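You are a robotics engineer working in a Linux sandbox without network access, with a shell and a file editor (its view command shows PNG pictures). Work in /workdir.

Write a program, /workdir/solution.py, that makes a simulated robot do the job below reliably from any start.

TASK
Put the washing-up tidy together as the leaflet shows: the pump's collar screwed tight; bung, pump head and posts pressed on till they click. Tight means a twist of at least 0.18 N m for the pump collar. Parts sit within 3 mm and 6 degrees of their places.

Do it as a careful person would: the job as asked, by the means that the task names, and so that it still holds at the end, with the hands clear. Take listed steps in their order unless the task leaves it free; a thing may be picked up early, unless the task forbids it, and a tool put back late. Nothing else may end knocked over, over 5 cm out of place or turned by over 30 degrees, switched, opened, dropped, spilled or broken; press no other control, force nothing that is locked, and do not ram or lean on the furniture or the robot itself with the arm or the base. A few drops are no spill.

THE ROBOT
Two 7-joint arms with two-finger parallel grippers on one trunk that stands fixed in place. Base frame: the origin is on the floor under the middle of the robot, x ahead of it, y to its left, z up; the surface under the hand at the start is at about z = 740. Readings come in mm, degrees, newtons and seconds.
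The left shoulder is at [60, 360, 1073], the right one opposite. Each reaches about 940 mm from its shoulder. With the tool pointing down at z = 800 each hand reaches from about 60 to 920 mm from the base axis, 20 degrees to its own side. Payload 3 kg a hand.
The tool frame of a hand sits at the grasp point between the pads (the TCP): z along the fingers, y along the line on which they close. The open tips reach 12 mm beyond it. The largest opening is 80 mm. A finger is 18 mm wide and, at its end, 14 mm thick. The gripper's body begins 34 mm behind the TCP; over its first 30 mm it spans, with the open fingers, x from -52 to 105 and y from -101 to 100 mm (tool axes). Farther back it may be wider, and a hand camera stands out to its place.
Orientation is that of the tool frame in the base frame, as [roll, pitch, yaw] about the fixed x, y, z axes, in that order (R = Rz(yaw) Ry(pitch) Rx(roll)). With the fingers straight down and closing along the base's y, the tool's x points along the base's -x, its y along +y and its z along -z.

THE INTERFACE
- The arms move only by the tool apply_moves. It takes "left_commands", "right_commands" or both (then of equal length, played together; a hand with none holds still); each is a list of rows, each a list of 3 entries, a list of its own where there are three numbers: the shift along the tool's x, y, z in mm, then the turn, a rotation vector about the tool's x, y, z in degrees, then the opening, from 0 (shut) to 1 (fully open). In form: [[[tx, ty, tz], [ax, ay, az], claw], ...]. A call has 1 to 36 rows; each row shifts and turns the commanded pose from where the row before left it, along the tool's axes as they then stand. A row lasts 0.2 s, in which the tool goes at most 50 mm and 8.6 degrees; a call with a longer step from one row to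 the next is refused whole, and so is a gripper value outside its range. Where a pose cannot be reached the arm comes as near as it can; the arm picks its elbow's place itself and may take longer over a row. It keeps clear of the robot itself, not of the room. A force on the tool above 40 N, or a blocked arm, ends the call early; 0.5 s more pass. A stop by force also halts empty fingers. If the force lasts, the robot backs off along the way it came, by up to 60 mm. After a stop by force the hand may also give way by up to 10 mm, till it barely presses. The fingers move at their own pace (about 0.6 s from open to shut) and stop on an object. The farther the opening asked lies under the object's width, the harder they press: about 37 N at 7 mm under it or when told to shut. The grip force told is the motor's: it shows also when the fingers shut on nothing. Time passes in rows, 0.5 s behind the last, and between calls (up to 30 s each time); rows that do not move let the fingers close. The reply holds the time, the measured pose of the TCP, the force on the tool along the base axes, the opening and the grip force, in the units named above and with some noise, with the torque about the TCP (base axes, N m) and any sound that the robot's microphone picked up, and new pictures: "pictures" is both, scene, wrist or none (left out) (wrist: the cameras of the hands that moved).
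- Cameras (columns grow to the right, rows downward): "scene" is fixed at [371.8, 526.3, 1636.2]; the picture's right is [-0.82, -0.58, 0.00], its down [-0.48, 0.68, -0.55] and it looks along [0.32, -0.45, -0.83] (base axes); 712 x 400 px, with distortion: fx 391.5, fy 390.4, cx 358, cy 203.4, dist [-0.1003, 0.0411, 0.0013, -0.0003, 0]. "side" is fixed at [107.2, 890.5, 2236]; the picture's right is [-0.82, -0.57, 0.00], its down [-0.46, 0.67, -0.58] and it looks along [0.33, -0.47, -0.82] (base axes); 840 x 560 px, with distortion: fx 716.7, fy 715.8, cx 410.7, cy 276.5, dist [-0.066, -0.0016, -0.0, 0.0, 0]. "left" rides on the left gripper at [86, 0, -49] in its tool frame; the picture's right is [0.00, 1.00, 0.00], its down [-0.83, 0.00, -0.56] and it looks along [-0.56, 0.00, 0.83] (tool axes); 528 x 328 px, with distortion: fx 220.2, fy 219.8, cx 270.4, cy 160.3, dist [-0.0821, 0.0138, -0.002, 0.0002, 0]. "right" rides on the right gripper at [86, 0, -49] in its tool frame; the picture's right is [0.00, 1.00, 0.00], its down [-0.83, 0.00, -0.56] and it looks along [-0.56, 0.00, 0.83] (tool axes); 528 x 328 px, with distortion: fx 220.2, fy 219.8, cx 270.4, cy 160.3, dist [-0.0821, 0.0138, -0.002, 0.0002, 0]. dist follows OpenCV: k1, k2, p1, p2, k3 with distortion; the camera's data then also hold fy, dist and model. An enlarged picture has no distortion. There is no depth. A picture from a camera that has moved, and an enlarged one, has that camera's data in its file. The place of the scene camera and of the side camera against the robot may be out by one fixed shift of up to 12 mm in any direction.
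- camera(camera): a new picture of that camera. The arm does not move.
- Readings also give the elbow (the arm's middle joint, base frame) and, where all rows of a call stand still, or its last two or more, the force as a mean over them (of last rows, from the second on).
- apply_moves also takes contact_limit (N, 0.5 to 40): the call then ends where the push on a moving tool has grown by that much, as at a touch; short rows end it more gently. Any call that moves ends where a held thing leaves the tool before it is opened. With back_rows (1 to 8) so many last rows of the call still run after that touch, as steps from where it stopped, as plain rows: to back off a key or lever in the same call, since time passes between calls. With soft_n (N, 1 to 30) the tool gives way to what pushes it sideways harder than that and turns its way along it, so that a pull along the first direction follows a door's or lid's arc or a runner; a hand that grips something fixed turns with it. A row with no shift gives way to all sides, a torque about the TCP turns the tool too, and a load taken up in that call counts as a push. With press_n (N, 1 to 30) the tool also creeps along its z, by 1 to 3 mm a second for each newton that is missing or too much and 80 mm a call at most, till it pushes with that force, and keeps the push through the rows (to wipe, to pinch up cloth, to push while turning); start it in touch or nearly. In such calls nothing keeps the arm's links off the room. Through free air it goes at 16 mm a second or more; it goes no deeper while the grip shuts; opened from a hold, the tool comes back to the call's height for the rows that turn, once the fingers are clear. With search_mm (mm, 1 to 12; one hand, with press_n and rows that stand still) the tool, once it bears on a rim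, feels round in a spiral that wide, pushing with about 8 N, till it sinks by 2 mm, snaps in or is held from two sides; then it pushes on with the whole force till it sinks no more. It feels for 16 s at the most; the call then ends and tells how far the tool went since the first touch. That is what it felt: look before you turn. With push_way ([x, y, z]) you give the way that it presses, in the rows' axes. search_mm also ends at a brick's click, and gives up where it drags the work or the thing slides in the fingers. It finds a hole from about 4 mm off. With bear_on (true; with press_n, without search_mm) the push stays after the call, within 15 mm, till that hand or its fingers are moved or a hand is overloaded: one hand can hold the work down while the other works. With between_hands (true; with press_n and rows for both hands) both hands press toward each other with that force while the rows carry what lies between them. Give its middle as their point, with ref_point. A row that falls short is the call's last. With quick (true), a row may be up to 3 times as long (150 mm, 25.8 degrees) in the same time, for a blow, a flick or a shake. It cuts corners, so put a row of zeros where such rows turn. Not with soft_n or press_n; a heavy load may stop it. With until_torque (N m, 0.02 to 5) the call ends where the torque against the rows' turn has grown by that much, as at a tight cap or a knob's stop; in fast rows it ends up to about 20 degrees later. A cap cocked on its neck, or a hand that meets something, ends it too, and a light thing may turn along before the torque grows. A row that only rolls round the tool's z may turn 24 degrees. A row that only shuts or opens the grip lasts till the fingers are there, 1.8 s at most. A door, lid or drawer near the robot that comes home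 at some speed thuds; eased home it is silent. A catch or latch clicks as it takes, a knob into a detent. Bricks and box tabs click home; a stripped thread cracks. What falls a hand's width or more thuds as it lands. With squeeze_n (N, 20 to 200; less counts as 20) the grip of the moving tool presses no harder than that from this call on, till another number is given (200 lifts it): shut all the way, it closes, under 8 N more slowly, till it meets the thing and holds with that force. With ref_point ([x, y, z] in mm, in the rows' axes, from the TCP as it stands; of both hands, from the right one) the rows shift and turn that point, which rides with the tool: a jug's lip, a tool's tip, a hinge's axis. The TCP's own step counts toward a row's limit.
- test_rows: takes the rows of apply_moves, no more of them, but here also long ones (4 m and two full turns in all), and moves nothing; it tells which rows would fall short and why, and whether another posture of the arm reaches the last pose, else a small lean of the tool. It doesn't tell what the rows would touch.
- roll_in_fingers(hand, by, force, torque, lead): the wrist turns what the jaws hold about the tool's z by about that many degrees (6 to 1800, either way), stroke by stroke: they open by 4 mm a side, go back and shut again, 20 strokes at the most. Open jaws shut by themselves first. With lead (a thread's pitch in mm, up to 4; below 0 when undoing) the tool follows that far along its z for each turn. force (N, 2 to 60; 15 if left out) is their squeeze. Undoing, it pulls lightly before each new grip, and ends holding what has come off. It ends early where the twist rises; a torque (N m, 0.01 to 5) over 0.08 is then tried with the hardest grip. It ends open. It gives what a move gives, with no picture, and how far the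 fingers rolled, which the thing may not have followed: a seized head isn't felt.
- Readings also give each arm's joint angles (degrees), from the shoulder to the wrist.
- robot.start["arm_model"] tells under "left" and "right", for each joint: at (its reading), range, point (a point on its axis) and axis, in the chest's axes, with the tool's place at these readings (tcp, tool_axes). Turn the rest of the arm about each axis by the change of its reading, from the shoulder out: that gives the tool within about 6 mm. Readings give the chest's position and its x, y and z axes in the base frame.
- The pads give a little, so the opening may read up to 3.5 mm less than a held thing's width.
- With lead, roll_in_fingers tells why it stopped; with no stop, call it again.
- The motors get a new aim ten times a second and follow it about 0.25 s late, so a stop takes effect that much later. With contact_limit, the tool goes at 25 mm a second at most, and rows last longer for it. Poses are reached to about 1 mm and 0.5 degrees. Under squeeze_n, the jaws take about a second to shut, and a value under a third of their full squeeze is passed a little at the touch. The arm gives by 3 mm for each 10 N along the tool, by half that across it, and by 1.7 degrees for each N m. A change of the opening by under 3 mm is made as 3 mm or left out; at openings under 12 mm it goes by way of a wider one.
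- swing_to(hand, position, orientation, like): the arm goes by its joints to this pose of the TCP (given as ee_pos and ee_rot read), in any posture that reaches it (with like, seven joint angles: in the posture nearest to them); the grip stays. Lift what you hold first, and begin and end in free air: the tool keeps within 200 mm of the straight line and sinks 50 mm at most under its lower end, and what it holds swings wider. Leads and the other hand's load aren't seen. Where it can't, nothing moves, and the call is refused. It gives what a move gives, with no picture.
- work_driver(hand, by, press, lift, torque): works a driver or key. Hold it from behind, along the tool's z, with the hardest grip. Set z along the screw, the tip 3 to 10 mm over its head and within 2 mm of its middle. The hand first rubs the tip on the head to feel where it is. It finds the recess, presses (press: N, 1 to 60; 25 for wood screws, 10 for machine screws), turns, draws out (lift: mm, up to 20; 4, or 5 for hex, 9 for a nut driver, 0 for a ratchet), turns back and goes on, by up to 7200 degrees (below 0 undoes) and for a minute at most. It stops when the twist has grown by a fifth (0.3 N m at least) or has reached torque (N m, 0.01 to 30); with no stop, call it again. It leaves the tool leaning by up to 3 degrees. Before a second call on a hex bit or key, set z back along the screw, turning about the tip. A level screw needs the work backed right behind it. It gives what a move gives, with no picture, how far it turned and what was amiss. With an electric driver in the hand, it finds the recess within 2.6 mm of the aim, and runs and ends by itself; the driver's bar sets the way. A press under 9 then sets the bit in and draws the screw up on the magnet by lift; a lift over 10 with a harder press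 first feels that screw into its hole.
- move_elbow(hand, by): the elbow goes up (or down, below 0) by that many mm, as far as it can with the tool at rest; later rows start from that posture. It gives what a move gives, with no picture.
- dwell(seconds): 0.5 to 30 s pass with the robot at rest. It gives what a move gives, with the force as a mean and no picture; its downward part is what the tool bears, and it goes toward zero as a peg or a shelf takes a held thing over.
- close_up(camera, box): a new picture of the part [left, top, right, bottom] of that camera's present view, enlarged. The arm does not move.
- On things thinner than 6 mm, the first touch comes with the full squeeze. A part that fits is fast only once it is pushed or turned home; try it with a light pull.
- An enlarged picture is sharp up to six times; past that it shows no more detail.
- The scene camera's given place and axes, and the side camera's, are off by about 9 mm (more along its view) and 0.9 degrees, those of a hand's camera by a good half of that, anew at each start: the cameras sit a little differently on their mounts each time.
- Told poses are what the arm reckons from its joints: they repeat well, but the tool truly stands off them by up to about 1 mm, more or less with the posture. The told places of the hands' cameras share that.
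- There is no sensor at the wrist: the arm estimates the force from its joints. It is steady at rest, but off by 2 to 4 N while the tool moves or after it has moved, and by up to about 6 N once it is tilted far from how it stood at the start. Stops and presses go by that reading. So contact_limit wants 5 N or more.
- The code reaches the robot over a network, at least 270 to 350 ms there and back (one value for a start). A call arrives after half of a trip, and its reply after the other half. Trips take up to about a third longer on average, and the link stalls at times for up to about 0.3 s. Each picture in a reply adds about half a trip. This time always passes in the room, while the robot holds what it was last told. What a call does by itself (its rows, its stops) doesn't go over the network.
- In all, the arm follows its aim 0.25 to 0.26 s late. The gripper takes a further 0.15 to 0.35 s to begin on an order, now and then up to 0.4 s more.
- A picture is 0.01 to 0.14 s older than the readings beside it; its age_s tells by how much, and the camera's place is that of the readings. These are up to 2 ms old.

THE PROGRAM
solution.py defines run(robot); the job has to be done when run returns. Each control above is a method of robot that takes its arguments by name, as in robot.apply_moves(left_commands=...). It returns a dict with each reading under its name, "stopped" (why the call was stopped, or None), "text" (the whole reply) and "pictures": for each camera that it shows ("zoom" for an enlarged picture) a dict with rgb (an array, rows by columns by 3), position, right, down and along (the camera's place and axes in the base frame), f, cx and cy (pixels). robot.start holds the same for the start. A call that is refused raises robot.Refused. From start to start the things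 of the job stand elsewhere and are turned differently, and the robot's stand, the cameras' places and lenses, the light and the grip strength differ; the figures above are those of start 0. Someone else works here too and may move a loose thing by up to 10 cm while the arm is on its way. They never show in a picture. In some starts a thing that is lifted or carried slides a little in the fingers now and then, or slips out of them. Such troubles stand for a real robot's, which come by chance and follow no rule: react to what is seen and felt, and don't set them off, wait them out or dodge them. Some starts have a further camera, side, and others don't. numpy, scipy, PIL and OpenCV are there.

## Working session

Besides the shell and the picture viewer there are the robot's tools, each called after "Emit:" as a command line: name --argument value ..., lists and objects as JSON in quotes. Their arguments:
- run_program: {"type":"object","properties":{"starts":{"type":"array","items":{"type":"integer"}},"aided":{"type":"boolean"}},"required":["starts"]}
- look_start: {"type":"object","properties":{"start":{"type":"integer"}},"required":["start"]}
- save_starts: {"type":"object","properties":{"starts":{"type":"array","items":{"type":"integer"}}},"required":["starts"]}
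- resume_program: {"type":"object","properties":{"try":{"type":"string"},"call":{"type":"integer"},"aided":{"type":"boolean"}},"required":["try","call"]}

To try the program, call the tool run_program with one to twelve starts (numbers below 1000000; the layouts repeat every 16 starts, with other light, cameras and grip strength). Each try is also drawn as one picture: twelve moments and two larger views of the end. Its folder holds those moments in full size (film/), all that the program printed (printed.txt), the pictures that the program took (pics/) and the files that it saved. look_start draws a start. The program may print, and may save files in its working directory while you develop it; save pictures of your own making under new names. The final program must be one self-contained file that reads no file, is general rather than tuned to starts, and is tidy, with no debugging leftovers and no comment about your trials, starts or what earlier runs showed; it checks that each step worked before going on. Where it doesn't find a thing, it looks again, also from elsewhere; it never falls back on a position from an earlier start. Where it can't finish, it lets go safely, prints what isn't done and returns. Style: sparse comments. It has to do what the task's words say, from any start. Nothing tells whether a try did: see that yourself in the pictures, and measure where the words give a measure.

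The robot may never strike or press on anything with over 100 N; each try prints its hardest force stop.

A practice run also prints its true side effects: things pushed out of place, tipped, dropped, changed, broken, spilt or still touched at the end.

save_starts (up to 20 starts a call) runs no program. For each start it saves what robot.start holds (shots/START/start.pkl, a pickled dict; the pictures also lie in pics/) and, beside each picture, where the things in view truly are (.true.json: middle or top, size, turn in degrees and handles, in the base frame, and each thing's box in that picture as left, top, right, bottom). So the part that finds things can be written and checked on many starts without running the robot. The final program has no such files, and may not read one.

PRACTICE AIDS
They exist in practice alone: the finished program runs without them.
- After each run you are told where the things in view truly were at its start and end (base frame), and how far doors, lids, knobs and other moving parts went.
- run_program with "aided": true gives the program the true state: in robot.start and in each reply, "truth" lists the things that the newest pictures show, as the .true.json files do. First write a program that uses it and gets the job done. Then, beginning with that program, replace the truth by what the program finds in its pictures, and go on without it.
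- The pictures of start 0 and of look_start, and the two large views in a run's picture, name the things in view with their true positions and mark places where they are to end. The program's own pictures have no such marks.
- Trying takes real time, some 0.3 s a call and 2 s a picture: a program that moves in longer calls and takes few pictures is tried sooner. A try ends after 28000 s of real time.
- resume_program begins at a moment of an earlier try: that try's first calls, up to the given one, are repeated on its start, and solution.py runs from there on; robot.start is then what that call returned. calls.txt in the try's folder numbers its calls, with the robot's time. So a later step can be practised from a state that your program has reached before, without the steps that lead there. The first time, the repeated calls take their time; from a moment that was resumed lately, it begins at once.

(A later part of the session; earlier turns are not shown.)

View /workdir/v/a.png

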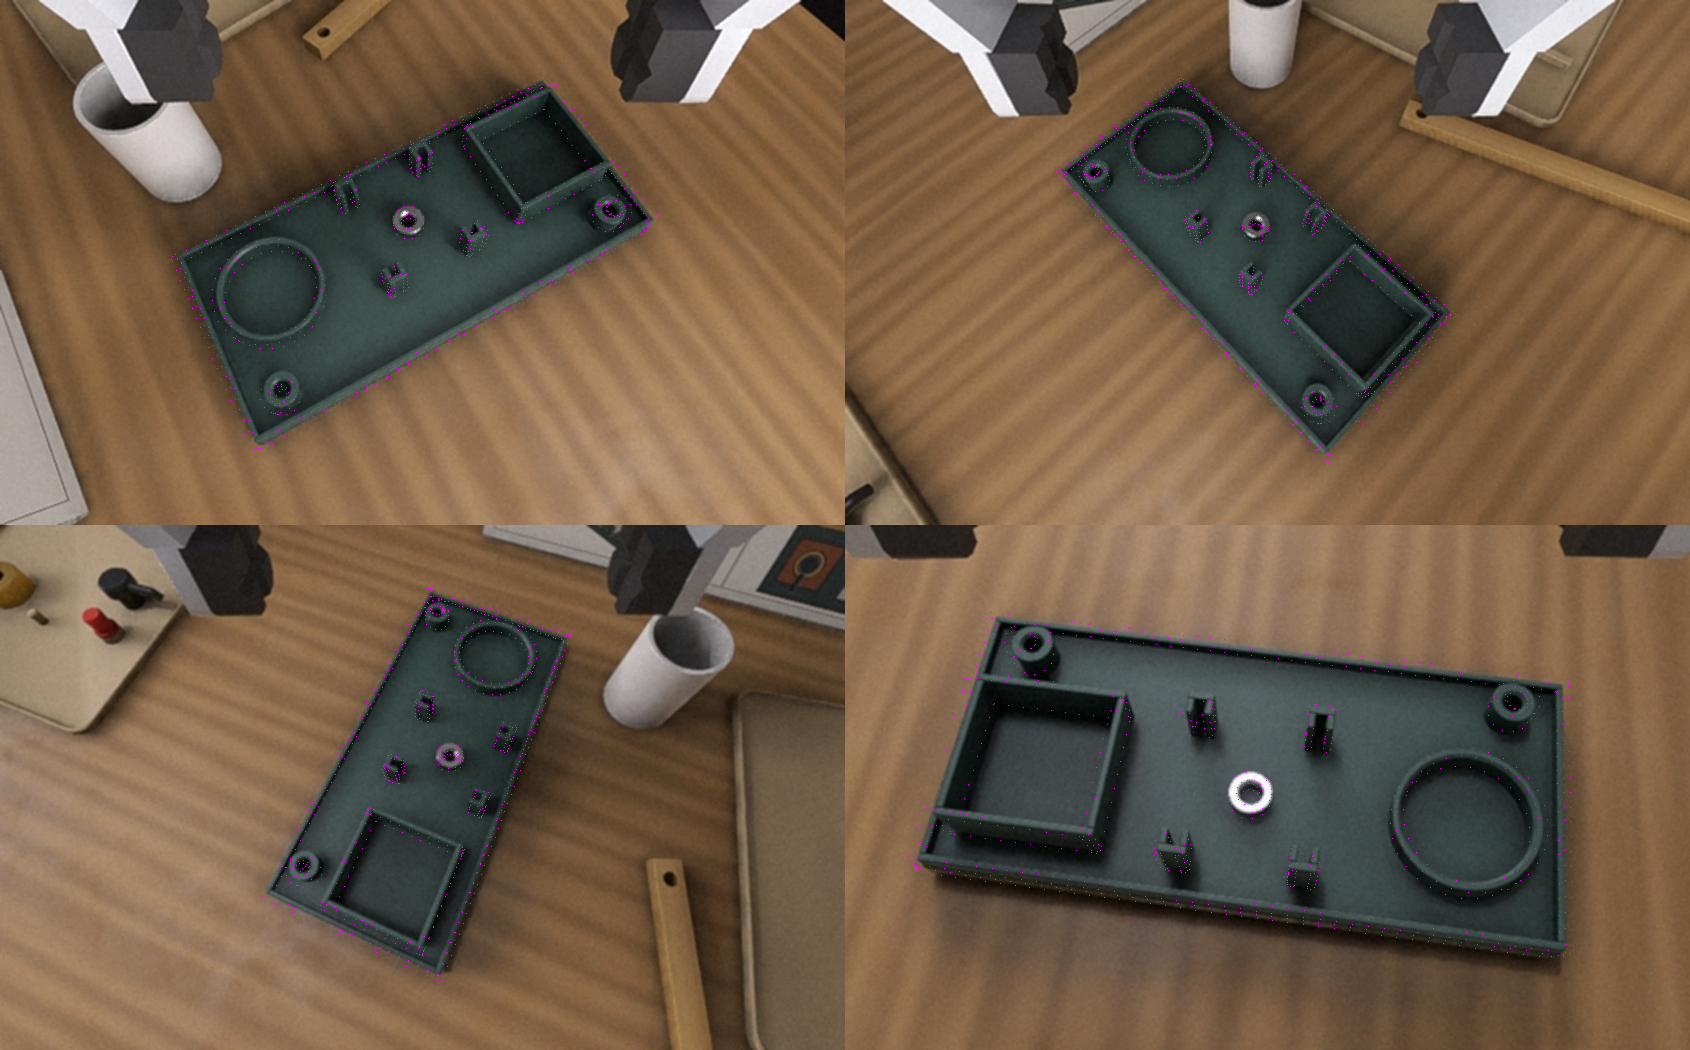

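```bash
cd /workdir && ls && cat r.sh build.sh && wc -l src/* && cat src/a_geom.py src/b_models.py
```

```text
build.sh
debug.py
dev.py
e1.py
e2.py
e3.py
e4.py
explore2.py
explore_lib.py
lib.py
m1.py
m2.py
m3.py
m4.py
m5.py
m6.py
m7.py
m8.py
mont.py
o1
o2
par_base.pkl
par_base2.pkl
par_base3_18.6.pkl
par_base3_19.3.pkl
par_base3_20.5.pkl
pics
r.sh
runs
shots
solution.py
src
start0
t1.py
t2.py
t3.py
t4.py
t5.py
t6.py
t7.py
tt.py
tt2.py
v
#!/bin/bash
ulimit -v 1800000
export OMP_NUM_THREADS=1 OPENBLAS_NUM_THREADS=1
exec timeout 500 python3 -u "$@"
#!/bin/bash
cd /workdir
if [ "$1" = final ]; then cat src/[a-z]_*.py > solution.py; else cat src/[a-z]_*.py debug.py > solution.py; fi
python3 -m py_compile solution.py && wc -l solution.py; rm -rf __pycache__
  269 src/a_geom.py
  143 src/b_models.py
  259 src/c_vision.py
  199 src/d_find.py
  156 src/e_arm.py
  178 src/f_plan.py
  427 src/g_job.py
 1631 total
"""Assembles the washing-up tidy. Lengths are mm, angles degrees, poses 4x4 matrices."""
import collections
import contextlib
import functools
import itertools

import cv2
import numpy as np
from scipy.optimize import least_squares
from scipy.spatial import cKDTree
from scipy.spatial.transform import Rotation

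UP = np.array([0.0, 0.0, 1.0])
TABLE = 740.0


# ---------------------------------------------------------------- poses

def shift(x=0.0, y=0.0, z=0.0):
    T = np.eye(4)
    T[:3, 3] = x, y, z
    return T


def turn(axis, angle):
    i, j = {"x": (1, 2), "y": (2, 0), "z": (0, 1)}[axis]
    c, s = np.cos(np.radians(angle)), np.sin(np.radians(angle))
    T = np.eye(4)
    T[i, i], T[i, j], T[j, i], T[j, j] = c, -s, s, c
    return T


def pose(R, p):
    T = np.eye(4)
    T[:3, :3], T[:3, 3] = R, p
    return T


def inv(T):
    return pose(T[:3, :3].T, -T[:3, :3].T @ T[:3, 3])


def apply(T, points):
    return np.asarray(points, float) @ T[:3, :3].T + T[:3, 3]


def rotation(vector):
    return Rotation.from_rotvec(vector, degrees=True).as_matrix()


def rotvec(R):
    return Rotation.from_matrix(R[:3, :3]).as_rotvec(degrees=True)


def step(d):
    return pose(rotation(d[3:]), d[:3])


def unstep(T):
    return np.r_[T[:3, 3], rotvec(T)]


def unit(v):
    return v / np.maximum(np.linalg.norm(v, axis=-1, keepdims=True), 1e-9)


def angle(a, b):
    return float(np.degrees(np.arccos(np.clip(unit(a) @ unit(b), -1, 1))))


def aligning(a, b):
    """The least rotation that takes direction a to b."""
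    axis = np.cross(a, b)
    if np.linalg.norm(axis) < 1e-9:
        axis = np.cross(a, [0.6, 0.8, 0.01])
    return rotation(unit(axis) * angle(a, b))


def heading(v):
    return float(np.degrees(np.arctan2(v[1], v[0])))


def wrap(a, period=360):
    return (a + period / 2) % period - period / 2


def flat(T):
    return shift(*T[:2, 3], TABLE) @ turn("z", heading(T[:, 0]))


def gap(A, B):
    d = unstep(inv(A) @ B)
    return np.linalg.norm(d[:3]), np.linalg.norm(d[3:])


# ---------------------------------------------------------------- solids

def spread(length, pitch):
    n = max(1, int(round(length / pitch)))
    return (np.arange(n) + 0.5) / n


class Box:
    def __init__(self, x, y, z, radius=0.0, frame=np.eye(4)):
        limits = np.array([x, y, z], float)
        self.frame = frame @ shift(*limits.mean(1))
        self.half = np.abs(limits[:, 1] - limits[:, 0]) / 2
        self.radius = radius
        self.length = 8 * self.half.sum()

    def edges(self, eye, pitch):
        core = self.half - self.radius
        points, tangents = [], []
        for k in range(3):
            i, j = (k + 1) % 3, (k + 2) % 3
            along = (spread(2 * core[k], pitch) * 2 - 1) * core[k]
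            for a, b in itertools.product((-1, 1), repeat=2):
                corner = np.array([a * core[i], b * core[j]])
                offsets = [np.zeros(2)]
                if self.radius:
                    v = eye[[i, j]] - corner
                    half = np.arccos(min(1, self.radius / np.linalg.norm(v)))
                    limbs = np.arctan2(v[1], v[0]) + np.array([-half, half])
                    offsets = [n for n in np.c_[np.cos(limbs), np.sin(limbs)] if n[0] * a > 0 and n[1] * b > 0]
                for n in offsets:
                    p = np.zeros((len(along), 3))
                    p[:, k], p[:, [i, j]] = along, corner + n * self.radius
                    points.append(p)
                    tangents.append(np.tile(np.eye(3)[k], (len(p), 1)))
        return np.vstack(points + [np.zeros((0, 3))]), np.vstack(tangents + [np.zeros((0, 3))])

    def hit(self, eye, rays):
        half = np.maximum(self.half - 0.05 - 0.45 * self.radius, 0.01)
        rays = np.where(np.abs(rays) < 1e-9, 1e-9, rays)
        a, b = (-half - eye) / rays, (half - eye) / rays
        near, far = np.minimum(a, b).max(1), np.maximum(a, b).min(1)
        return np.where((near < far) & (near > 0), near, np.inf)

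    def distance(self, p):
        q = np.abs(p) - self.half + self.radius
        return np.linalg.norm(np.maximum(q, 0), axis=-1) + np.minimum(q.max(-1), 0) - self.radius

    def hulls(self):
        return [np.array(list(itertools.product((-1, 1), repeat=3))) * (self.half - 0.3 * self.radius)]

    def skin(self, pitch):
        axes = [np.linspace(-h, h, int(2 * h / pitch) + 2) for h in self.half - 0.25 * self.radius]
        p = np.stack(np.meshgrid(*axes), -1).reshape(-1, 3)
        return p[(np.abs(p) > self.half - 0.25 * self.radius - 1e-6).any(1)]


class Lathe:
    """A solid turned about z from a profile of (radius, z) corners."""

    def __init__(self, profile, frame=np.eye(4)):
        self.frame = frame
        self.profile = np.array(profile, float)
        self.sides = np.c_[self.profile[:-1], self.profile[1:]]
        self.half = np.array([self.profile[:, 0].max()] * 2 + [np.abs(self.profile[:, 1]).max()])
        self.length = 2 * np.pi * self.profile[:, 0].sum() + 2 * np.abs(np.diff(self.profile[:, 1])).sum()
        self.drums = [(max(r0, r1), min(z0, z1), max(z0, z1)) for r0, z0, r1, z1 in self.sides if z1 > z0]

    @staticmethod
    def ring(r, z, a):
        return np.c_[r * np.cos(a), r * np.sin(a), np.broadcast_to(z, np.broadcast(r, z, a).shape)]

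    def edges(self, eye, pitch):
        points, tangents = [], []
        for r, z in self.profile:
            if r > 0:
                a = spread(max(2 * np.pi * r, 12 * pitch), pitch) * 2 * np.pi
                points.append(self.ring(r, z, a))
                tangents.append(self.ring(1, 0, a + np.pi / 2))
        for r0, z0, r1, z1 in self.sides:
            if z1 - z0 > 1.2:
                c = (r0 + (eye[2] - z0) * (r1 - r0) / (z1 - z0)) / max(np.hypot(*eye[:2]), 1e-6)
                if abs(c) < 1:
                    s = spread(z1 - z0, pitch * 0.7)
                    for a in np.arctan2(eye[1], eye[0]) + np.array([-1, 1]) * np.arccos(c):
                        points.append(self.ring(r0 + s * (r1 - r0), z0 + s * (z1 - z0), a))
                        tangents.append(np.tile(unit(self.ring(r1 - r0, z1 - z0, a)), (len(s), 1)))
        return np.vstack(points), np.vstack(tangents)

    def hit(self, eye, rays):
        best = np.full(len(rays), np.inf)
        dz = np.where(np.abs(rays[:, 2]) < 1e-9, 1e-9, rays[:, 2])
        dd, ed, ee = (rays[:, :2] ** 2).sum(1), rays[:, :2] @ eye[:2], eye[:2] @ eye[:2]
        for r0, z0, r1, z1 in self.sides:
            if abs(z1 - z0) < 1e-6:
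                t = (z0 - eye[2]) / dz
                rr = ee + 2 * t * ed + t * t * dd
                found = [(t, (rr >= min(r0, r1) ** 2) & (rr <= max(r0, r1) ** 2))]
            else:
                slope = (r1 - r0) / (z1 - z0)
                r = r0 + slope * (eye[2] - z0) - 0.02 * np.sign(z1 - z0)
                a, b, c = dd - (slope * dz) ** 2 + 1e-12, ed - r * slope * dz, ee - r * r
                root = np.sqrt(np.maximum(b * b - a * c, 0))
                found = [(t, (root > 0) & ((eye[2] + t * dz - z0) * (eye[2] + t * dz - z1) <= 0))
                         for t in ((-b - root) / a, (-b + root) / a)]
            for t, on in found:
                best = np.where(on & (t > 0) & (t < best), t, best)
        return best

    def distance(self, p):
        radial, best = np.hypot(p[..., 0], p[..., 1]), np.full(p.shape[:-1], np.inf)
        for r, z0, z1 in self.drums:
            a, b = radial - r, np.maximum(z0 - p[..., 2], p[..., 2] - z1)
            best = np.minimum(best, np.hypot(np.maximum(a, 0), np.maximum(b, 0)) + np.minimum(np.maximum(a, b), 0))
        return best

    def hulls(self):
        a = np.arange(16) * np.pi / 8
        return [np.r_[self.ring(r0, z0, a), self.ring(r1, z1, a)] for r0, z0, r1, z1 in self.sides if z1 > z0]

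    def skin(self, pitch):
        points = []
        for r0, z0, r1, z1 in self.sides:
            for s in np.linspace(0, 1, int(np.hypot(r1 - r0, z1 - z0) / pitch) + 2)[:-1]:
                r = r0 + s * (r1 - r0)
                a = spread(2 * np.pi * r, min(pitch, r + 0.1)) * 2 * np.pi
                points.append(self.ring(r, z0 + s * (z1 - z0), a))
        return np.vstack(points)


def rod(radius, z0, z1, frame=np.eye(4)):
    return Lathe([(0, z0), (radius, z0), (radius, z1), (0, z1)], frame)


class Shape:
    def __init__(self, *solids):
        self.solids = solids
        self.backs = [inv(s.frame) for s in solids]
        self.hulls = [apply(s.frame, h) for s in solids for h in s.hulls()]
        self.corners = np.vstack(self.hulls)
        self.middle = (self.corners.min(0) + self.corners.max(0)) / 2
        self.reach = np.linalg.norm(self.corners - self.middle, axis=1).max()
        self.length = sum(s.length for s in solids)
        self.skins = {}

    def skin(self, pitch):
        if pitch not in self.skins:
            p = np.vstack([apply(s.frame, s.skin(pitch)) for s in self.solids])
            self.skins[pitch] = p[np.unique(np.round(p / (0.5 * pitch)), axis=0, return_index=True)[1]]
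        return self.skins[pitch]

    def distance(self, points):
        return np.min([s.distance(apply(b, points)) for s, b in zip(self.solids, self.backs)], axis=0)

    def hides(self, eye, points, slack=0.4):
        length = np.linalg.norm(points - eye, axis=1)
        rays = (points - eye) / length[:, None]
        hidden = np.zeros(len(points), bool)
        for solid, back in zip(self.solids, self.backs):
            e, r = apply(back, eye), rays @ back[:3, :3].T
            near = np.flatnonzero(~hidden & (e @ e - (r @ e) ** 2 < solid.half @ solid.half))
            if len(near):
                hidden[near] = solid.hit(e, r[near]) < length[near] - slack
        return hidden

    def edges(self, eye, pitch):
        """Points and tangents of the creases and outlines that are seen from the eye."""
        points, tangents = [], []
        for solid, back in zip(self.solids, self.backs):
            p, t = solid.edges(apply(back, eye), pitch)
            points.append(apply(solid.frame, p))
            tangents.append(t @ solid.frame[:3, :3].T)
        points, tangents = np.vstack(points), np.vstack(tangents)
        seen = ~self.hides(eye, points)
        return points[seen], tangents[seen]


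# ---------------------------------------------------------------- the kit and the hand

def walls(x, y, thick, z, frame=np.eye(4)):
    return ([Box((-x, x), (s * (y - thick), s * y), z, frame=frame) for s in (1, -1)]
            + [Box((s * (x - thick), s * x), (-y, y), z, frame=frame) for s in (1, -1)])


def socket(x, y, top):
    return Lathe([(9.05, FLOOR), (9.05, top), (5.55, top), (4.33, top - 1.3), (4.33, FLOOR)], shift(x, y))


def channel(x, side):
    at = shift(x, ROW)
    cheeks = [Box((s * 2.72, s * 5.55), (side * 25.9, side * 35.3), (FLOOR, 36.9), frame=at) for s in (1, -1)]
    return cheeks + [Box((-5.55, 5.55), (side * 32.5, side * 35.3), (FLOOR, 36.9), frame=at)]


def tray(x, y, *fixtures):
    return Shape(Box((-x, x), (-y, y), (0, 5)), *walls(x, y, 3, (4, 8.5)), *fixtures)


FLOOR, ROW, WELL, SLOT, RING, BOSS = 12.7, -12.3, -90.1, 25.7, 90.3, (107.8, 43.1)

BASE = Shape(
    Box((-130, 130), (-60, 60), (0, FLOOR), 1.5), *walls(132.3, 60.5, 2.7, (FLOOR - 1, 18)),
    *walls(32.25, 32.25, 2.65, (FLOOR, 34.8), shift(WELL, ROW)),
    *[solid for x in (-SLOT, SLOT) for side in (1, -1) for solid in channel(x, side)],
    socket(-BOSS[0], BOSS[1], 26.4), socket(*BOSS, 26.4), socket(0, ROW, 20.2),
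    Lathe([(30.8, FLOOR), (30.8, 23.3), (27.3, 23.3), (27.3, FLOOR)], shift(RING, ROW)))
FLASK = Shape(
    Box((-28, 28), (-28, 28), (0, 83), 4.6), Lathe([(13.2, 83), (13.2, 96), (9.4, 96), (9.4, 83)]),
    *[Box((-18.5, 18.5), (27.95, 28.1), (33.5, 65.3), frame=turn("z", a)) for a in (0, 90, 180, 270)])
BUNG = Shape(Lathe([(0, 0), (3, 0), (4, 1), (4, 7), (9, 7), (9, 10), (7, 10), (7, 24.8), (6, 26), (0, 26)]))
TUBE = Shape(Lathe([(0, 0), (2.9, 0), (2.9, 45.5), (7.8, 53), (7.8, 82), (13.5, 82), (13.5, 85), (7.3, 85), (7.3, 104),
                    (6.4, 105), (4, 105), (4, 119), (3, 120), (0, 120)]))
COLLAR = Shape(Lathe([(14.5, 15), (14.5, 0), (18, 0), (18, 16.8), (16.8, 18), (7.8, 18), (7.8, 15), (14.5, 15)]))
HEAD = Shape(
    Lathe([(0, 13), (4.3, 13), (4.3, 0), (9, 0), (9, 16), (13, 16), (13, 26.2), (11.4, 28), (0, 28)]),
    rod(3.5, 10, 29, shift(z=22) @ turn("x", 90)), rod(3.5, 1, 10, shift(0, -29, 22) @ turn("x", 125)))
CUP = Shape(Lathe([(0, 0), (26, 0), (26, 78), (23, 78), (23, 3), (0, 3)]))
DIVIDER = Shape(Box((-6, 6), (-31, 31), (52, 64), 4), Box((-2, 2), (-31, 31), (0, 53)))
POST = Shape(Lathe([(0, 0), (3, 0), (4, 1.2), (4, 13), (6.5, 13), (6.5, 150), (4, 150), (4, 161.8), (3, 163), (0, 163)]))
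BAR = Shape(Box((-118, 118), (-9, 9), (0, 12)),
            *[Lathe([(4.8, 12.02), (4.8, -0.02)], shift(s * 108)) for s in (1, -1)])
PUMP_TRAY = tray(105, 115, Lathe([(12.4, 5), (12.4, 91), (8.5, 91), (8.5, 5)], shift(50, 76)),
                 Lathe([(7.5, 5), (7.5, 13), (4.5, 13), (4.5, 5)], shift(69, -28)), rod(3.8, 5, 15, shift(5, -38)))
RAIL_TRAY = tray(127.5, 125, *[rod(8.5, 5, 19, shift(x, 95)) for x in (30, 85)],
                 *[Box((x - 5.5, x + 5.5), (y - 5, y + 5), (5, 17)) for x in (-40, 40) for y in (-45, 15)],
                 *[Box((x - 4, x + 4), (-115, -85), (5, 12)) for x in (-62, 62)])
LEAFLET = Shape(Box((-210, 210), (0, 3), (0, 297), frame=shift(0, -96, 1) @ turn("x", -27)))
WALL = Shape(Box((-900, 900), (98, 99), (0, 400)))

DOWN = turn("y", 180)
MOUNT = shift(86, 0, -49) @ turn("y", -34.2) @ turn("z", 90)
PALM = Shape(Box((-23, 23), (-103, 103), (-112, -34), 5), Box((-53, -22), (-16, 16), (-84, -42)),
             Box((75, 114), (-16, 16), (-89, -47)), Box((20, 80), (-9, 9), (-104, -68)),
             rod(46, -260, -105), Box((-22, 22), (-92, 92), (-170, -112)))
FOREARM = Shape(rod(72, -72, 260))


@functools.lru_cache(None)
def fingers(opening):
    y = opening / 2
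    return Shape(*[Box((-half, half), (s * (y + inner), s * (y + outer)), z) for s in (1, -1)
                   for half, inner, outer, z in ((9.3, 0, 14.5, (-9, 12.3)), (10, 9, 20, (-17, -8)),
                                                 (10.5, 13, 25, (-26, -16)), (11, 10, 28, (-36, -25)))])


def holds(width, height, pitches, sink=99, at=np.eye(4), cost=0.0):
    """Tool poses that close along y on the z axis at a height, with the fingertips at most sink past that axis."""
    found = []
    for pitch in {sign * p for p in pitches for sign in (1, -1)}:
        past = 12.3 * abs(np.sin(np.radians(pitch))) + 9.3 * abs(np.cos(np.radians(pitch)))
        back = max(0, past - sink) * np.sign(pitch)
        found.append((at @ shift(-back, 0, height) @ turn("y", -pitch) @ DOWN, width, cost))
    return found


class Kind:
    """A sort of thing: how it looks, which turns leave it the same, how it may lie and where it can be held."""

    def __init__(self, name, shape, colour, vivid, fold, lies=(), grips=(), guesses=4):
        self.name, self.shape, self.colour, self.vivid, self.fold = name, shape, colour, vivid, fold
        self.twins = np.array([turn("z", 360 * k / fold) for k in range(fold)])
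        self.rests = [self.resting(R) for R in (np.eye(4), *lies)]
        self.grips, self.guesses = grips, guesses
        self.steady = [1] if name in ("tube", "post", "bung", "divider") else range(len(self.rests))

    def resting(self, R):
        x, y, _ = apply(R, self.shape.middle)
        return shift(-x, -y, -apply(R, self.shape.corners)[:, 2].min()) @ R

    def yaws(self, rest):
        span = 360 / self.fold if abs(self.rests[rest][2, 2]) > 0.99 else 360
        radius = np.hypot(*apply(self.rests[rest], self.shape.corners)[:, :2].T).max()
        return spread(np.radians(span) * max(radius, 22), 11) * span

    def nearest(self, goal, T):
        """The goal, turned about its z as near to T as the symmetry allows."""
        yaw = heading((inv(goal) @ T)[:, 0])
        return goal @ turn("z", yaw if self.fold == ROUND else yaw - wrap(yaw, 360 / self.fold))


ROUND = 24
OVER, ACROSS = turn("x", 180), turn("z", 90)
STEEP, SLANT, SIDE, UNDER = (0, 10, 20, 30), (45,), (60, 75, 90), (120, 135, 160, 180)
KINDS = {kind.name: kind for kind in (
    Kind("base", BASE, "green", 1.0, 1, grips=[
        *[grip for yaw in (0, 180) for x in (-SLOT, SLOT)
          for grip in holds(70, 33, (0,), at=shift(x, ROW) @ turn("z", yaw))
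          + holds(70, 35, (10, 20), at=shift(x, ROW) @ turn("z", yaw))],
        *[grip for yaw in (0, 180) for grip in holds(64.5, 33, (0, 15), at=shift(WELL, ROW) @ turn("z", yaw), cost=4)]]),
    Kind("leaflet", LEAFLET, "white", 1.0, 1),
    Kind("pump tray", PUMP_TRAY, "tan", 0.4, 1, guesses=3),
    Kind("rail tray", RAIL_TRAY, "tan", 0.4, 1, guesses=3),
    Kind("flask", FLASK, "amber", 1.0, 4, [turn("x", 90)],
         holds(56, 72, STEEP) + holds(56, 68, (40, 50), 5) + holds(56, 72, (45, 55), 0, cost=3) + holds(56, 45, (90,))),
    Kind("cup", CUP, "white", 0.6, ROUND, [turn("x", 90), OVER],
         holds(52, 62, STEEP + SLANT) + holds(52, 39, (90,)) + holds(52, 13, UNDER)),
    Kind("divider", DIVIDER, "white", 0.6, 2, [turn("y", 86), turn("x", 90)],
         holds(11.5, 59, STEEP + SLANT, at=ACROSS) + holds(62, 55, STEEP, cost=1)
         + holds(62, 56, (47,), 4.5, cost=3) + holds(62, 45, (86,), 3.5, cost=3)),
    Kind("tube", TUBE, "white", 0.6, ROUND, [turn("x", 83)],
         holds(14.6, 100, (0, 10)) + holds(14.6, 102, (20, 30) + SLANT) + holds(15.6, 68, (83,), 9)),
    Kind("collar", COLLAR, "gold", 1.0, ROUND, [turn("x", 90), OVER],
         holds(36, 18.5, STEEP) + holds(36, 13, SLANT, cost=2) + holds(36, 17.5, SLANT) + holds(36, 9, (90,))
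         + holds(36, 1, (135, 180))),
    Kind("head", HEAD, "black", 1.0, 1, [OVER, *[turn("y", s * 80) @ turn("z", s * 20) for s in (1, -1)]],
         [grip for yaw in (-30, -15, 0, 15, 30) for side in (90, 270)
          for grip in holds(26, 23, STEEP + SLANT, at=turn("z", side + yaw), cost=abs(yaw) / 20)
          + holds(18, 0, (135, 180), at=turn("z", side + yaw))]),
    Kind("bung", BUNG, "red", 1.0, ROUND, [turn("x", 96.5), OVER],
         holds(14, 24, (0, 10)) + holds(14, 26, (20, 30)) + holds(14, 24.5, (48,), 5.5) + holds(14, 20.5, (80, 96.5), 5)
         + holds(18, 5, (135, 180), 7, cost=3)),
    Kind("post", POST, "steel", 0.2, ROUND, [turn("x", 90)],
         holds(13, 139, STEEP) + holds(13, 135, SLANT, 5) + holds(13, 82, (90,), 5), guesses=16),
    Kind("bar", BAR, "bamboo", 0.3, 2, [turn("x", 90)],
         [grip for x in (0, -30, 30) for z in (9, 13.7, 16.5)
          for grip in holds(18, z, (0, 10, 20), at=shift(x), cost=abs(x) / 15 + z / 8)]
         + [grip for side in (90, -90) for grip in holds(12, 0, (0,), at=shift(z=6) @ turn("x", side) @ shift(z=5))],
         guesses=10))}
```

```bash
cd /workdir && cat src/c_vision.py lib.py t7.py
```

```text
# ---------------------------------------------------------------- fitting shapes to pictures

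# Middle and width of each colour's tone, relative to the table's.
COLOURS = {
    "wood": ((0, 0.02, 0), (0.06, 0.1, 1.0)), "tan": ((-0.11, -0.12, 0.1), (0.055, 0.085, 0.9)),
    "green": ((-0.55, -0.3, -0.9), (0.22, 0.22, 0.95)), "red": ((0.9, -0.15, -0.5), (0.47, 0.4, 1.2)),
    "amber": ((0.26, 0.2, -0.7), (0.17, 0.42, 1.0)), "gold": ((0.02, 0.62, -0.3), (0.17, 0.42, 1.0)),
    "white": ((-0.23, -0.36, 0.4), (0.1, 0.15, 0.75)), "black": ((-0.17, -0.28, -1.1), (0.16, 0.25, 0.75)),
    "bamboo": ((-0.01, 0.12, -0.1), (0.08, 0.12, 0.9)), "steel": ((-0.15, -0.22, -0.1), (0.12, 0.2, 0.7))}


def tone(rgb):
    """Log red over green, log green over blue, and log brightness."""
    return np.log(rgb + 6) @ np.float32([[1, 0, 1 / 3], [-1, 1, 1 / 3], [0, -1, 1 / 3]])


def tinted(tones, colour):
    middle, width = np.float32(COLOURS[colour])
    d = ((tones - middle) / width) ** 2
    return np.exp(-(d * d) @ np.ones(3, np.float32))


class View:
    """An enlarged picture of a hand's camera, with what was in front of the scene when it was taken."""
    BINS = 8

    def __init__(self, picture, lens, screens):
        u, _, vt = np.linalg.svd(np.c_[picture["right"], picture["down"], picture["along"]])
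        self.told, self.lens, self.screens = pose(u @ vt, picture["position"]), lens, screens
        self.f, self.centre = picture["f"], np.array([picture["cx"], picture["cy"]]) - 0.5
        self.rgb = np.ascontiguousarray(picture["rgb"], np.uint8)
        self.size = np.array(self.rgb.shape[1::-1])
        self.maps = {}

    @property
    def camera(self):
        return self.told @ step(self.lens.offset)

    def image(self):
        return cv2.GaussianBlur(self.rgb.astype(np.float32), (0, 0), 0.7)

    def edges(self):
        """Per pixel: the strength of a thinned edge, and the direction across it."""
        smooth = cv2.GaussianBlur(self.image, (0, 0), 0.7)
        gx, gy = cv2.Sobel(smooth, -1, 1, 0) / 8, cv2.Sobel(smooth, -1, 0, 1) / 8
        a, b, c = (gx * gx).mean(2), (gx * gy).mean(2), (gy * gy).mean(2)
        way = 0.5 * np.arctan2(2 * b, a - c)
        strength = np.sqrt(np.hypot(a - c, 2 * b)) * np.sqrt(110 / (smooth.mean(2) + 20))
        low = max(1.0, 2.5 * np.percentile(strength, 35))
        dx, dy = (np.int16(50 * strength * g(way)) for g in (np.cos, np.sin))
        return strength * (cv2.Canny(dx, dy, 50 * low, 90 * low, L2gradient=True) > 0), way

    def edge_distance(self):
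        """For each direction, the distance in quarter pixels to the nearest edge that runs that way."""
        strength, way = self.edges
        runs = [(strength > 0) & (np.abs(wrap(way * self.BINS / np.pi - k, self.BINS)) < 1) for k in range(self.BINS)]
        return np.uint8([np.minimum(4 * cv2.distanceTransform(np.uint8(~run), cv2.DIST_L2, 3), 255) for run in runs])

    def unscreened(self):
        mask = np.ones(self.rgb.shape[:2], np.uint8)
        for shape, T in self.screens:
            for hull in shape.hulls:
                if apply(inv(self.camera) @ T, hull)[:, 2].min() > 10:
                    cv2.fillConvexPoly(mask, cv2.convexHull(np.int32(self.project(apply(T, hull)))), 0)
        return cv2.erode(mask, np.ones((15, 15)))

    def evidence(self, cue):
        """A blurred map of a colour, or of edges that could be upright or level at twice some heading."""
        blur = 2.0 * self.f / (self.camera[2, 3] - TABLE)
        if cue == "seen":
            return np.float32(self.unscreened)
        if cue in COLOURS:
            return cv2.GaussianBlur(tinted(tone(self.image) - self.lens.wood, cue), (0, 0), blur / 2) * self.unscreened
        strength, way = self.edges
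        v, u = np.nonzero(strength * self.unscreened)
        across = np.c_[np.cos(way[v, u]), np.sin(way[v, u])]
        n = unit(np.c_[across, -((np.c_[u, v] - self.centre) * across).sum(1) / self.f]) @ self.camera[:3, :3].T
        twice = 2 * np.arctan2(n[:, 0], -n[:, 1])
        worth = {"cos": np.cos(twice), "sin": np.sin(twice), "upright": 1.3 * np.exp(-(n[:, 2] / 0.1) ** 2) - 0.3}[cue]
        out = np.zeros_like(strength)
        out[v, u] = worth * strength[v, u] / (strength[v, u] + 4)
        return cv2.GaussianBlur(out, (0, 0), blur) * np.float32(2.5 * blur)

    def support(self, blur):
        """How much nearer to an edge each pixel is than its neighbours are on the whole."""
        if blur not in self.maps:
            near = np.float32(120 * np.exp(-0.5 * (np.arange(256) / 4 / blur) ** 2))[self.edge_distance]
            span = (int(8 * blur) + 9,) * 2
            self.maps[blur] = np.int8([m - 0.7 * cv2.blur(m, span) for m in near])
        return self.maps[blur]

    def project(self, points, camera=None):
        q = apply(inv(self.camera if camera is None else camera), points)
        return q[..., :2] / np.maximum(q[..., 2:], 1e-3) * self.f + self.centre

    def inside(self, uv, margin=4):
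        return ((uv >= margin) & (uv < self.size - 1 - margin)).all(-1)

    def hidden(self, points, others=()):
        eye, out = self.camera[:3, 3], np.zeros(len(points), bool)
        rays = unit(points - eye)
        for shape, T in [*self.screens, *others]:
            to = apply(T, shape.middle) - eye
            near = np.flatnonzero(~out & (to @ to - np.maximum(rays @ to, 0) ** 2 < shape.reach ** 2))
            if len(near):
                out[near] = shape.hides(apply(inv(T), eye), apply(inv(T), points[near]), 1.0)
        return out

    def outline(self, shape, T, others, count):
        """The edges of a shape that should show: world points, pixels and normals in the picture."""
        eye = apply(inv(T), self.camera[:3, 3])
        pitch = max(3 * np.linalg.norm(eye - shape.middle) / self.f, shape.length / count)
        points, tangents = shape.edges(eye, pitch)
        points, tangents = apply(T, points), tangents @ T[:3, :3].T
        uv = self.project(points)
        keep = np.flatnonzero(self.inside(uv))
        keep = keep[~self.hidden(points[keep], others)]
        along = unit(self.project(points[keep] + 0.1 * tangents[keep]) - uv[keep])
        return points[keep], uv[keep], np.c_[-along[:, 1], along[:, 0]]

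    def bin(self, normals):
        return np.round(np.arctan2(normals[:, 1], normals[:, 0]) * self.BINS / np.pi).astype(int) % self.BINS

    def flow(self, points, frame):
        """Pixels per mm and per degree as the points move with a frame: points by 2 by 6."""
        uv = self.project(points)
        local = apply(inv(frame), points)
        return np.stack([self.project(apply(frame @ nudge, local)) - uv for nudge in NUDGES], -1) / 1e-3

    def nearest_edge(self, uv, normals, span):
        """Offsets along the normals to the best edge within the span, and how clear each is."""
        offsets = np.arange(-span - 1.5, span + 1.6, 0.5)
        along, profile = np.c_[-normals[:, 1], normals[:, 0]], 0
        for side in (-1.5, -0.5, 0.5, 1.5):
            at = np.float32(uv[:, None] + offsets[:, None] * normals[:, None] + side * along[:, None])
            profile = profile + cv2.remap(self.image, at, None, cv2.INTER_CUBIC, borderMode=cv2.BORDER_REPLICATE) / 4
        slope = np.linalg.norm(profile[:, 2:] - profile[:, :-2], axis=2)
        before, peak, after, offsets = slope[:, :-2], slope[:, 1:-1], slope[:, 2:], offsets[2:-2]
        worth = ((peak >= after) & (peak > before)) * peak / (peak + 8) * np.exp(-0.5 * (offsets / (0.6 * span)) ** 2)
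        best = np.arange(len(uv)), worth.argmax(1)
        a, b, c = before[best], peak[best], after[best]
        clear = (worth[best] > 0) * np.clip((b - 2) / 8, 0, 1)
        return (offsets[best[1]] + 0.25 * (a - c) / np.minimum(a - 2 * b + c, -1e-6)) * (clear > 0), clear

    def match(self, shape, T, others=()):
        """The share of the shape's edges that the picture bears out, and how many points were checked."""
        _, uv, normals = self.outline(shape, T, others, 400)
        u, v = np.round(uv).astype(int).T
        near = self.edge_distance[self.bin(normals), v, u] < 6
        return (near.mean() if len(near) else 0.0), len(near)


NUDGES = [step(d) for d in 1e-3 * np.eye(6)]
SAMPLES = np.random.default_rng(0).uniform(-1, 1, (4000, 6))
SAMPLES[0] = 0


def hunt(views, shape, T, frame, doubt, others):
    """Coarse to fine search for the pose whose outline lies on edges; doubt is the range along and about the frame."""
    doubt = np.array(doubt, float)
    held, reach, total = inv(frame) @ T, doubt.copy(), np.zeros(6)
    for count in (3000, 1000, 600, 400, 400, 400):
        here = frame @ step(total)
        tries = SAMPLES[:count] * reach
        score, blurs = -0.02 * (((total + tries) / doubt) ** 2).sum(1), []
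        for view in views:
            points, uv, normals = view.outline(shape, here @ held, others, 170)
            if len(uv) < 8:
                continue
            flow = view.flow(points, here)
            travel = np.sqrt(((flow * reach) ** 2).sum((1, 2)).mean())
            blurs.append(1.2 * 2 ** int(np.clip(np.log2(travel / 5), 0, 3)))
            moved = (uv + 0.5).astype(np.float32) + np.float32(tries @ flow.reshape(-1, 6).T).reshape(count, -1, 2)
            u, v = np.moveaxis(np.clip(moved.astype(int), 0, view.size - 1), -1, 0)
            score += view.support(blurs[-1])[view.bin(normals), v, u].sum(1) / 120 / (len(uv) + 30)
        total += tries[score.argmax()]
        reach *= 0.45
        if count < 1000 and max(blurs, default=0) < 1.3:
            break
    return frame @ step(total) @ held


def polish(views, shape, T, frame, prior, sigma, others=(), lenses=(), spans=(3, 2, 2)):
    """Least squares on the edges, drawn toward a prior pose by sigma; the given lenses' offsets are fitted too."""
    held = inv(frame) @ prior
    weights = np.concatenate([sigma] + [lens.SIGMA for lens in lenses]) ** -2.0
    for span in spans:
        here = T @ inv(held)
        H = np.diag(weights)
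        g = -weights * np.concatenate([unstep(inv(frame) @ here)] + [lens.offset for lens in lenses])
        for view in views:
            points, uv, normals = view.outline(shape, T, others, 900)
            if len(uv) < 8:
                continue
            offsets, clear = view.nearest_edge(uv, normals, span)
            J = np.zeros((len(uv), len(g)))
            J[:, :6] = np.einsum("nij,ni->nj", view.flow(points, here), normals)
            if view.lens in lenses:
                k = 6 + 6 * lenses.index(view.lens)
                J[:, k:k + 6] = -np.einsum("nij,ni->nj", view.flow(points, view.camera), normals)
            scale = max(0.6, span / 3.5)
            w = clear / (1 + (offsets / scale) ** 2) ** 2 / scale ** 2 * min(0.3, 60 / len(uv))
            H += J.T @ (J * w[:, None])
            g += J.T @ (w * offsets)
        change = np.linalg.solve(H, g)
        T = here @ step(change[:6]) @ held
        for k, lens in enumerate(lenses):
            lens.offset = lens.offset + change[6 + 6 * k:12 + 6 * k]
    return T


def fit(views, shape, T, doubt, others=(), frame=None):
    """The pose within the doubt of T that fits the views best."""
    if frame is None:
        frame = shift(*apply(T, shape.middle))
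    return polish(views, shape, hunt(views, shape, T, frame, doubt, others), frame, T, np.array(doubt) / 2, others)


class Lens:
    """What is learnt about a hand's camera: how it sits off its told place, and how the table looks in it."""
    SIGMA = np.array([4, 4, 4, 0.5, 0.5, 0.5])

    def __init__(self):
        self.offset = np.zeros(6)
        self.wood = None


def calibrate(views, T, doubt):
    """Fits the base and the offsets of the cameras that saw it; returns the base's pose."""
    seen = []
    for view in views:
        own = fit([view], BASE, T, doubt)
        share, count = view.match(BASE, own)
        if share > 0.42 and count > 60:
            points, uv, _ = view.outline(BASE, own, (), 100)
            seen.append((view, apply(inv(own), points), uv))
    if not seen:
        return None
    views, lenses = [s[0] for s in seen], list({id(s[0].lens): s[0].lens for s in seen}.values())
    frame, prior, sigma = shift(*T[:2, 3], TABLE), flat(T), np.array([20, 20, 0.5, 0.1, 0.1, 5])

    def placed(x):
        for k, lens in enumerate(lenses):
            lens.offset = x[6 + 6 * k:12 + 6 * k]
        return frame @ step(x[:6]) @ inv(frame) @ prior

    def misfit(x):
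        B = placed(x)
        errors = [(view.project(apply(B, local)) - uv).ravel() * 2 / len(uv) ** 0.5 for view, local, uv in seen]
        return np.concatenate(errors + [x / np.concatenate([sigma] + [lens.SIGMA for lens in lenses])])

    T = placed(least_squares(misfit, np.zeros(6 + 6 * len(lenses)), loss="soft_l1", max_nfev=15).x)
    return polish(views, BASE, T, frame, prior, sigma, lenses=lenses)
import glob,pickle,json,time,os
os.environ['OMP_NUM_THREADS']='1'
exec(compile(''.join(open(f).read() for f in sorted(glob.glob('/workdir/src/[a-z]_*.py'))),'/workdir/v/all.py','exec'))
open('/workdir/v/all.py','w').write(''.join(open(f).read() for f in sorted(glob.glob('/workdir/src/[a-z]_*.py'))))
np.set_printoptions(suppress=True,precision=2,linewidth=200)
SH={'tidy base':BASE,'square soap flask':FLASK,'pump tube':TUBE,'sponge divider':DIVIDER,'brush holder':CUP,'bamboo bar':BAR,'pump collar':COLLAR,'pump head':HEAD,'drain bung':BUNG,'rail post':POST,'pump insert':PUMP_TRAY,'rail insert':RAIL_TRAY,'tidy leaflet':LEAFLET}
def overlay(v,items,sc=1,col=(255,0,255),name='',others=()):
    im=cv2.resize(v.rgb[:,:,::-1],None,fx=sc,fy=sc,interpolation=cv2.INTER_CUBIC)
    for sh,T in items:
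        _,uv,_=v.outline(sh,T,others,1500)
        for u in np.round((uv+.5)*sc-.5).astype(int): im[u[1]:u[1]+1+(sc>1.6),u[0]:u[0]+1+(sc>1.6)]=col
    im=im[::-1,::-1].copy(); cv2.putText(im,name,(3,14),0,.5,(0,255,255),1)
    return im
def sheet(ims,cols,f='/workdir/v/a.png'):
    ims=list(ims)
    while len(ims)%cols: ims.append(ims[0]*0)
    cv2.imwrite(f,np.vstack([np.hstack(ims[i:i+cols]) for i in range(0,len(ims),cols)]))
def load(run):
    S=pickle.load(open(f'/workdir/runs/{run}/shots.pkl','rb')); L={h:Lens() for h in('left','right')}; V={}; tr={}
    for k,p in S.items():
        if 'dist' in p: continue
        V[k]=View(p,L[p['hand']],[(fingers(round(p['ws'][p['hand']])-1),p['tool'])] if 'ws' in p else [])
        for t in p.get('truth') or []: tr[(t['name'],tuple(np.round(np.array(t['centre'])/20)))]=t
    return V,L,[t for t in tr.values() if t['name'] in SH]
def truepose(t,tilt=None):
    sh=SH[t['name']]; T=turn('z',t['yaw']); mid=sh.middle.copy()
    if t['name']=='pump head': mid=np.array([0,-13,14])
    if t['name']=='tidy leaflet': mid=np.array([0,0,133])
    if tilt is not None: T=T@tilt
    return shift(*(np.array(t['centre'])-T[:3,:3]@mid))@T
NM={'tidy base':'base','square soap flask':'flask','pump tube':'tube','sponge divider':'divider','brush holder':'cup','bamboo bar':'bar','pump collar':'collar','pump head':'head','drain bung':'bung','rail post':'post','pump insert':'pump tray','rail insert':'rail tray','tidy leaflet':'leaflet'}
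def views(run):
    out={}; f=open(glob.glob(f'/workdir/runs/{run}*')[0]+'/views.pkl','rb'); L={h:Lens() for h in('left','right')}
    while True:
        try: d=pickle.load(f)
        except EOFError: break
        d['pic']['rgb']=cv2.imdecode(d['jpg'],1); v=View(d['pic'],L[d['hand']],[(fingers(round(d['width'])),d['at'])]); v.d=d; v.n=len(out)+1; out[v.n]=v
        L[d['hand']].offset=d['offset']
        if d['wood'] is not None: L[d['hand']].wood=d['wood']
    return out,L
MN={v:k for k,v in NM.items()}
from lib import *
V,L=views('013'); tr={}
for v in list(V.values())[:54]:
    for t in v.d['truth']:
        if t['name'] in SH: tr[(t['name'],tuple(np.round(np.array(t['centre'])/20)))]=t
for h in L:
    obs=[]
    for v in list(V.values())[24:54]:
        if v.d['hand']!=h: continue
        for t in tr.values():
            if NM[t['name']] in('collar','cup','bung','flask','divider','head','tube'):
                sh=SH[t['name']]; T=truepose(t)
                if v.match(sh,T)[1]<25 or not v.inside(v.project(apply(T,sh.corners))).all(): continue
                F=fit([v],sh,T,[12,12,8,.2,.2,.2]); m=v.match(sh,F)[0]
                if m>.65: obs.append((v,apply(T,sh.middle),v.project(apply(F,sh.middle))))
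    for free in(0,1):
        def res(x):
            L[h].offset=x[:6]; return np.concatenate([(v.project(p)-v.centre)*(1+x[6]*free/100)+v.centre-uv for v,p,uv in obs])
        keep=L[h].offset; r=least_squares(res,np.zeros(7),loss='soft_l1',f_scale=.5); print(h,len(obs),r.x,np.median(abs(r.fun))); 
        if not free: best=r.x[:6]
    L[h].offset=best
b=truepose([t for t in tr.values() if t['name']=='tidy base'][0]); b[2,3]=740; print(b)
for v in list(V.values())[48:54]:
    F=fit([v],BASE,b,[10,10,12,1,1,1]); print(v.n,v.f,v.centre,unstep(inv(b)@F),v.match(BASE,F),np.linalg.norm(v.camera[:3,3]-b[:3,3]))
sheet([overlay(V[k],[(BASE,b)],1.6) for k in(49,50,53,54)],2)
```

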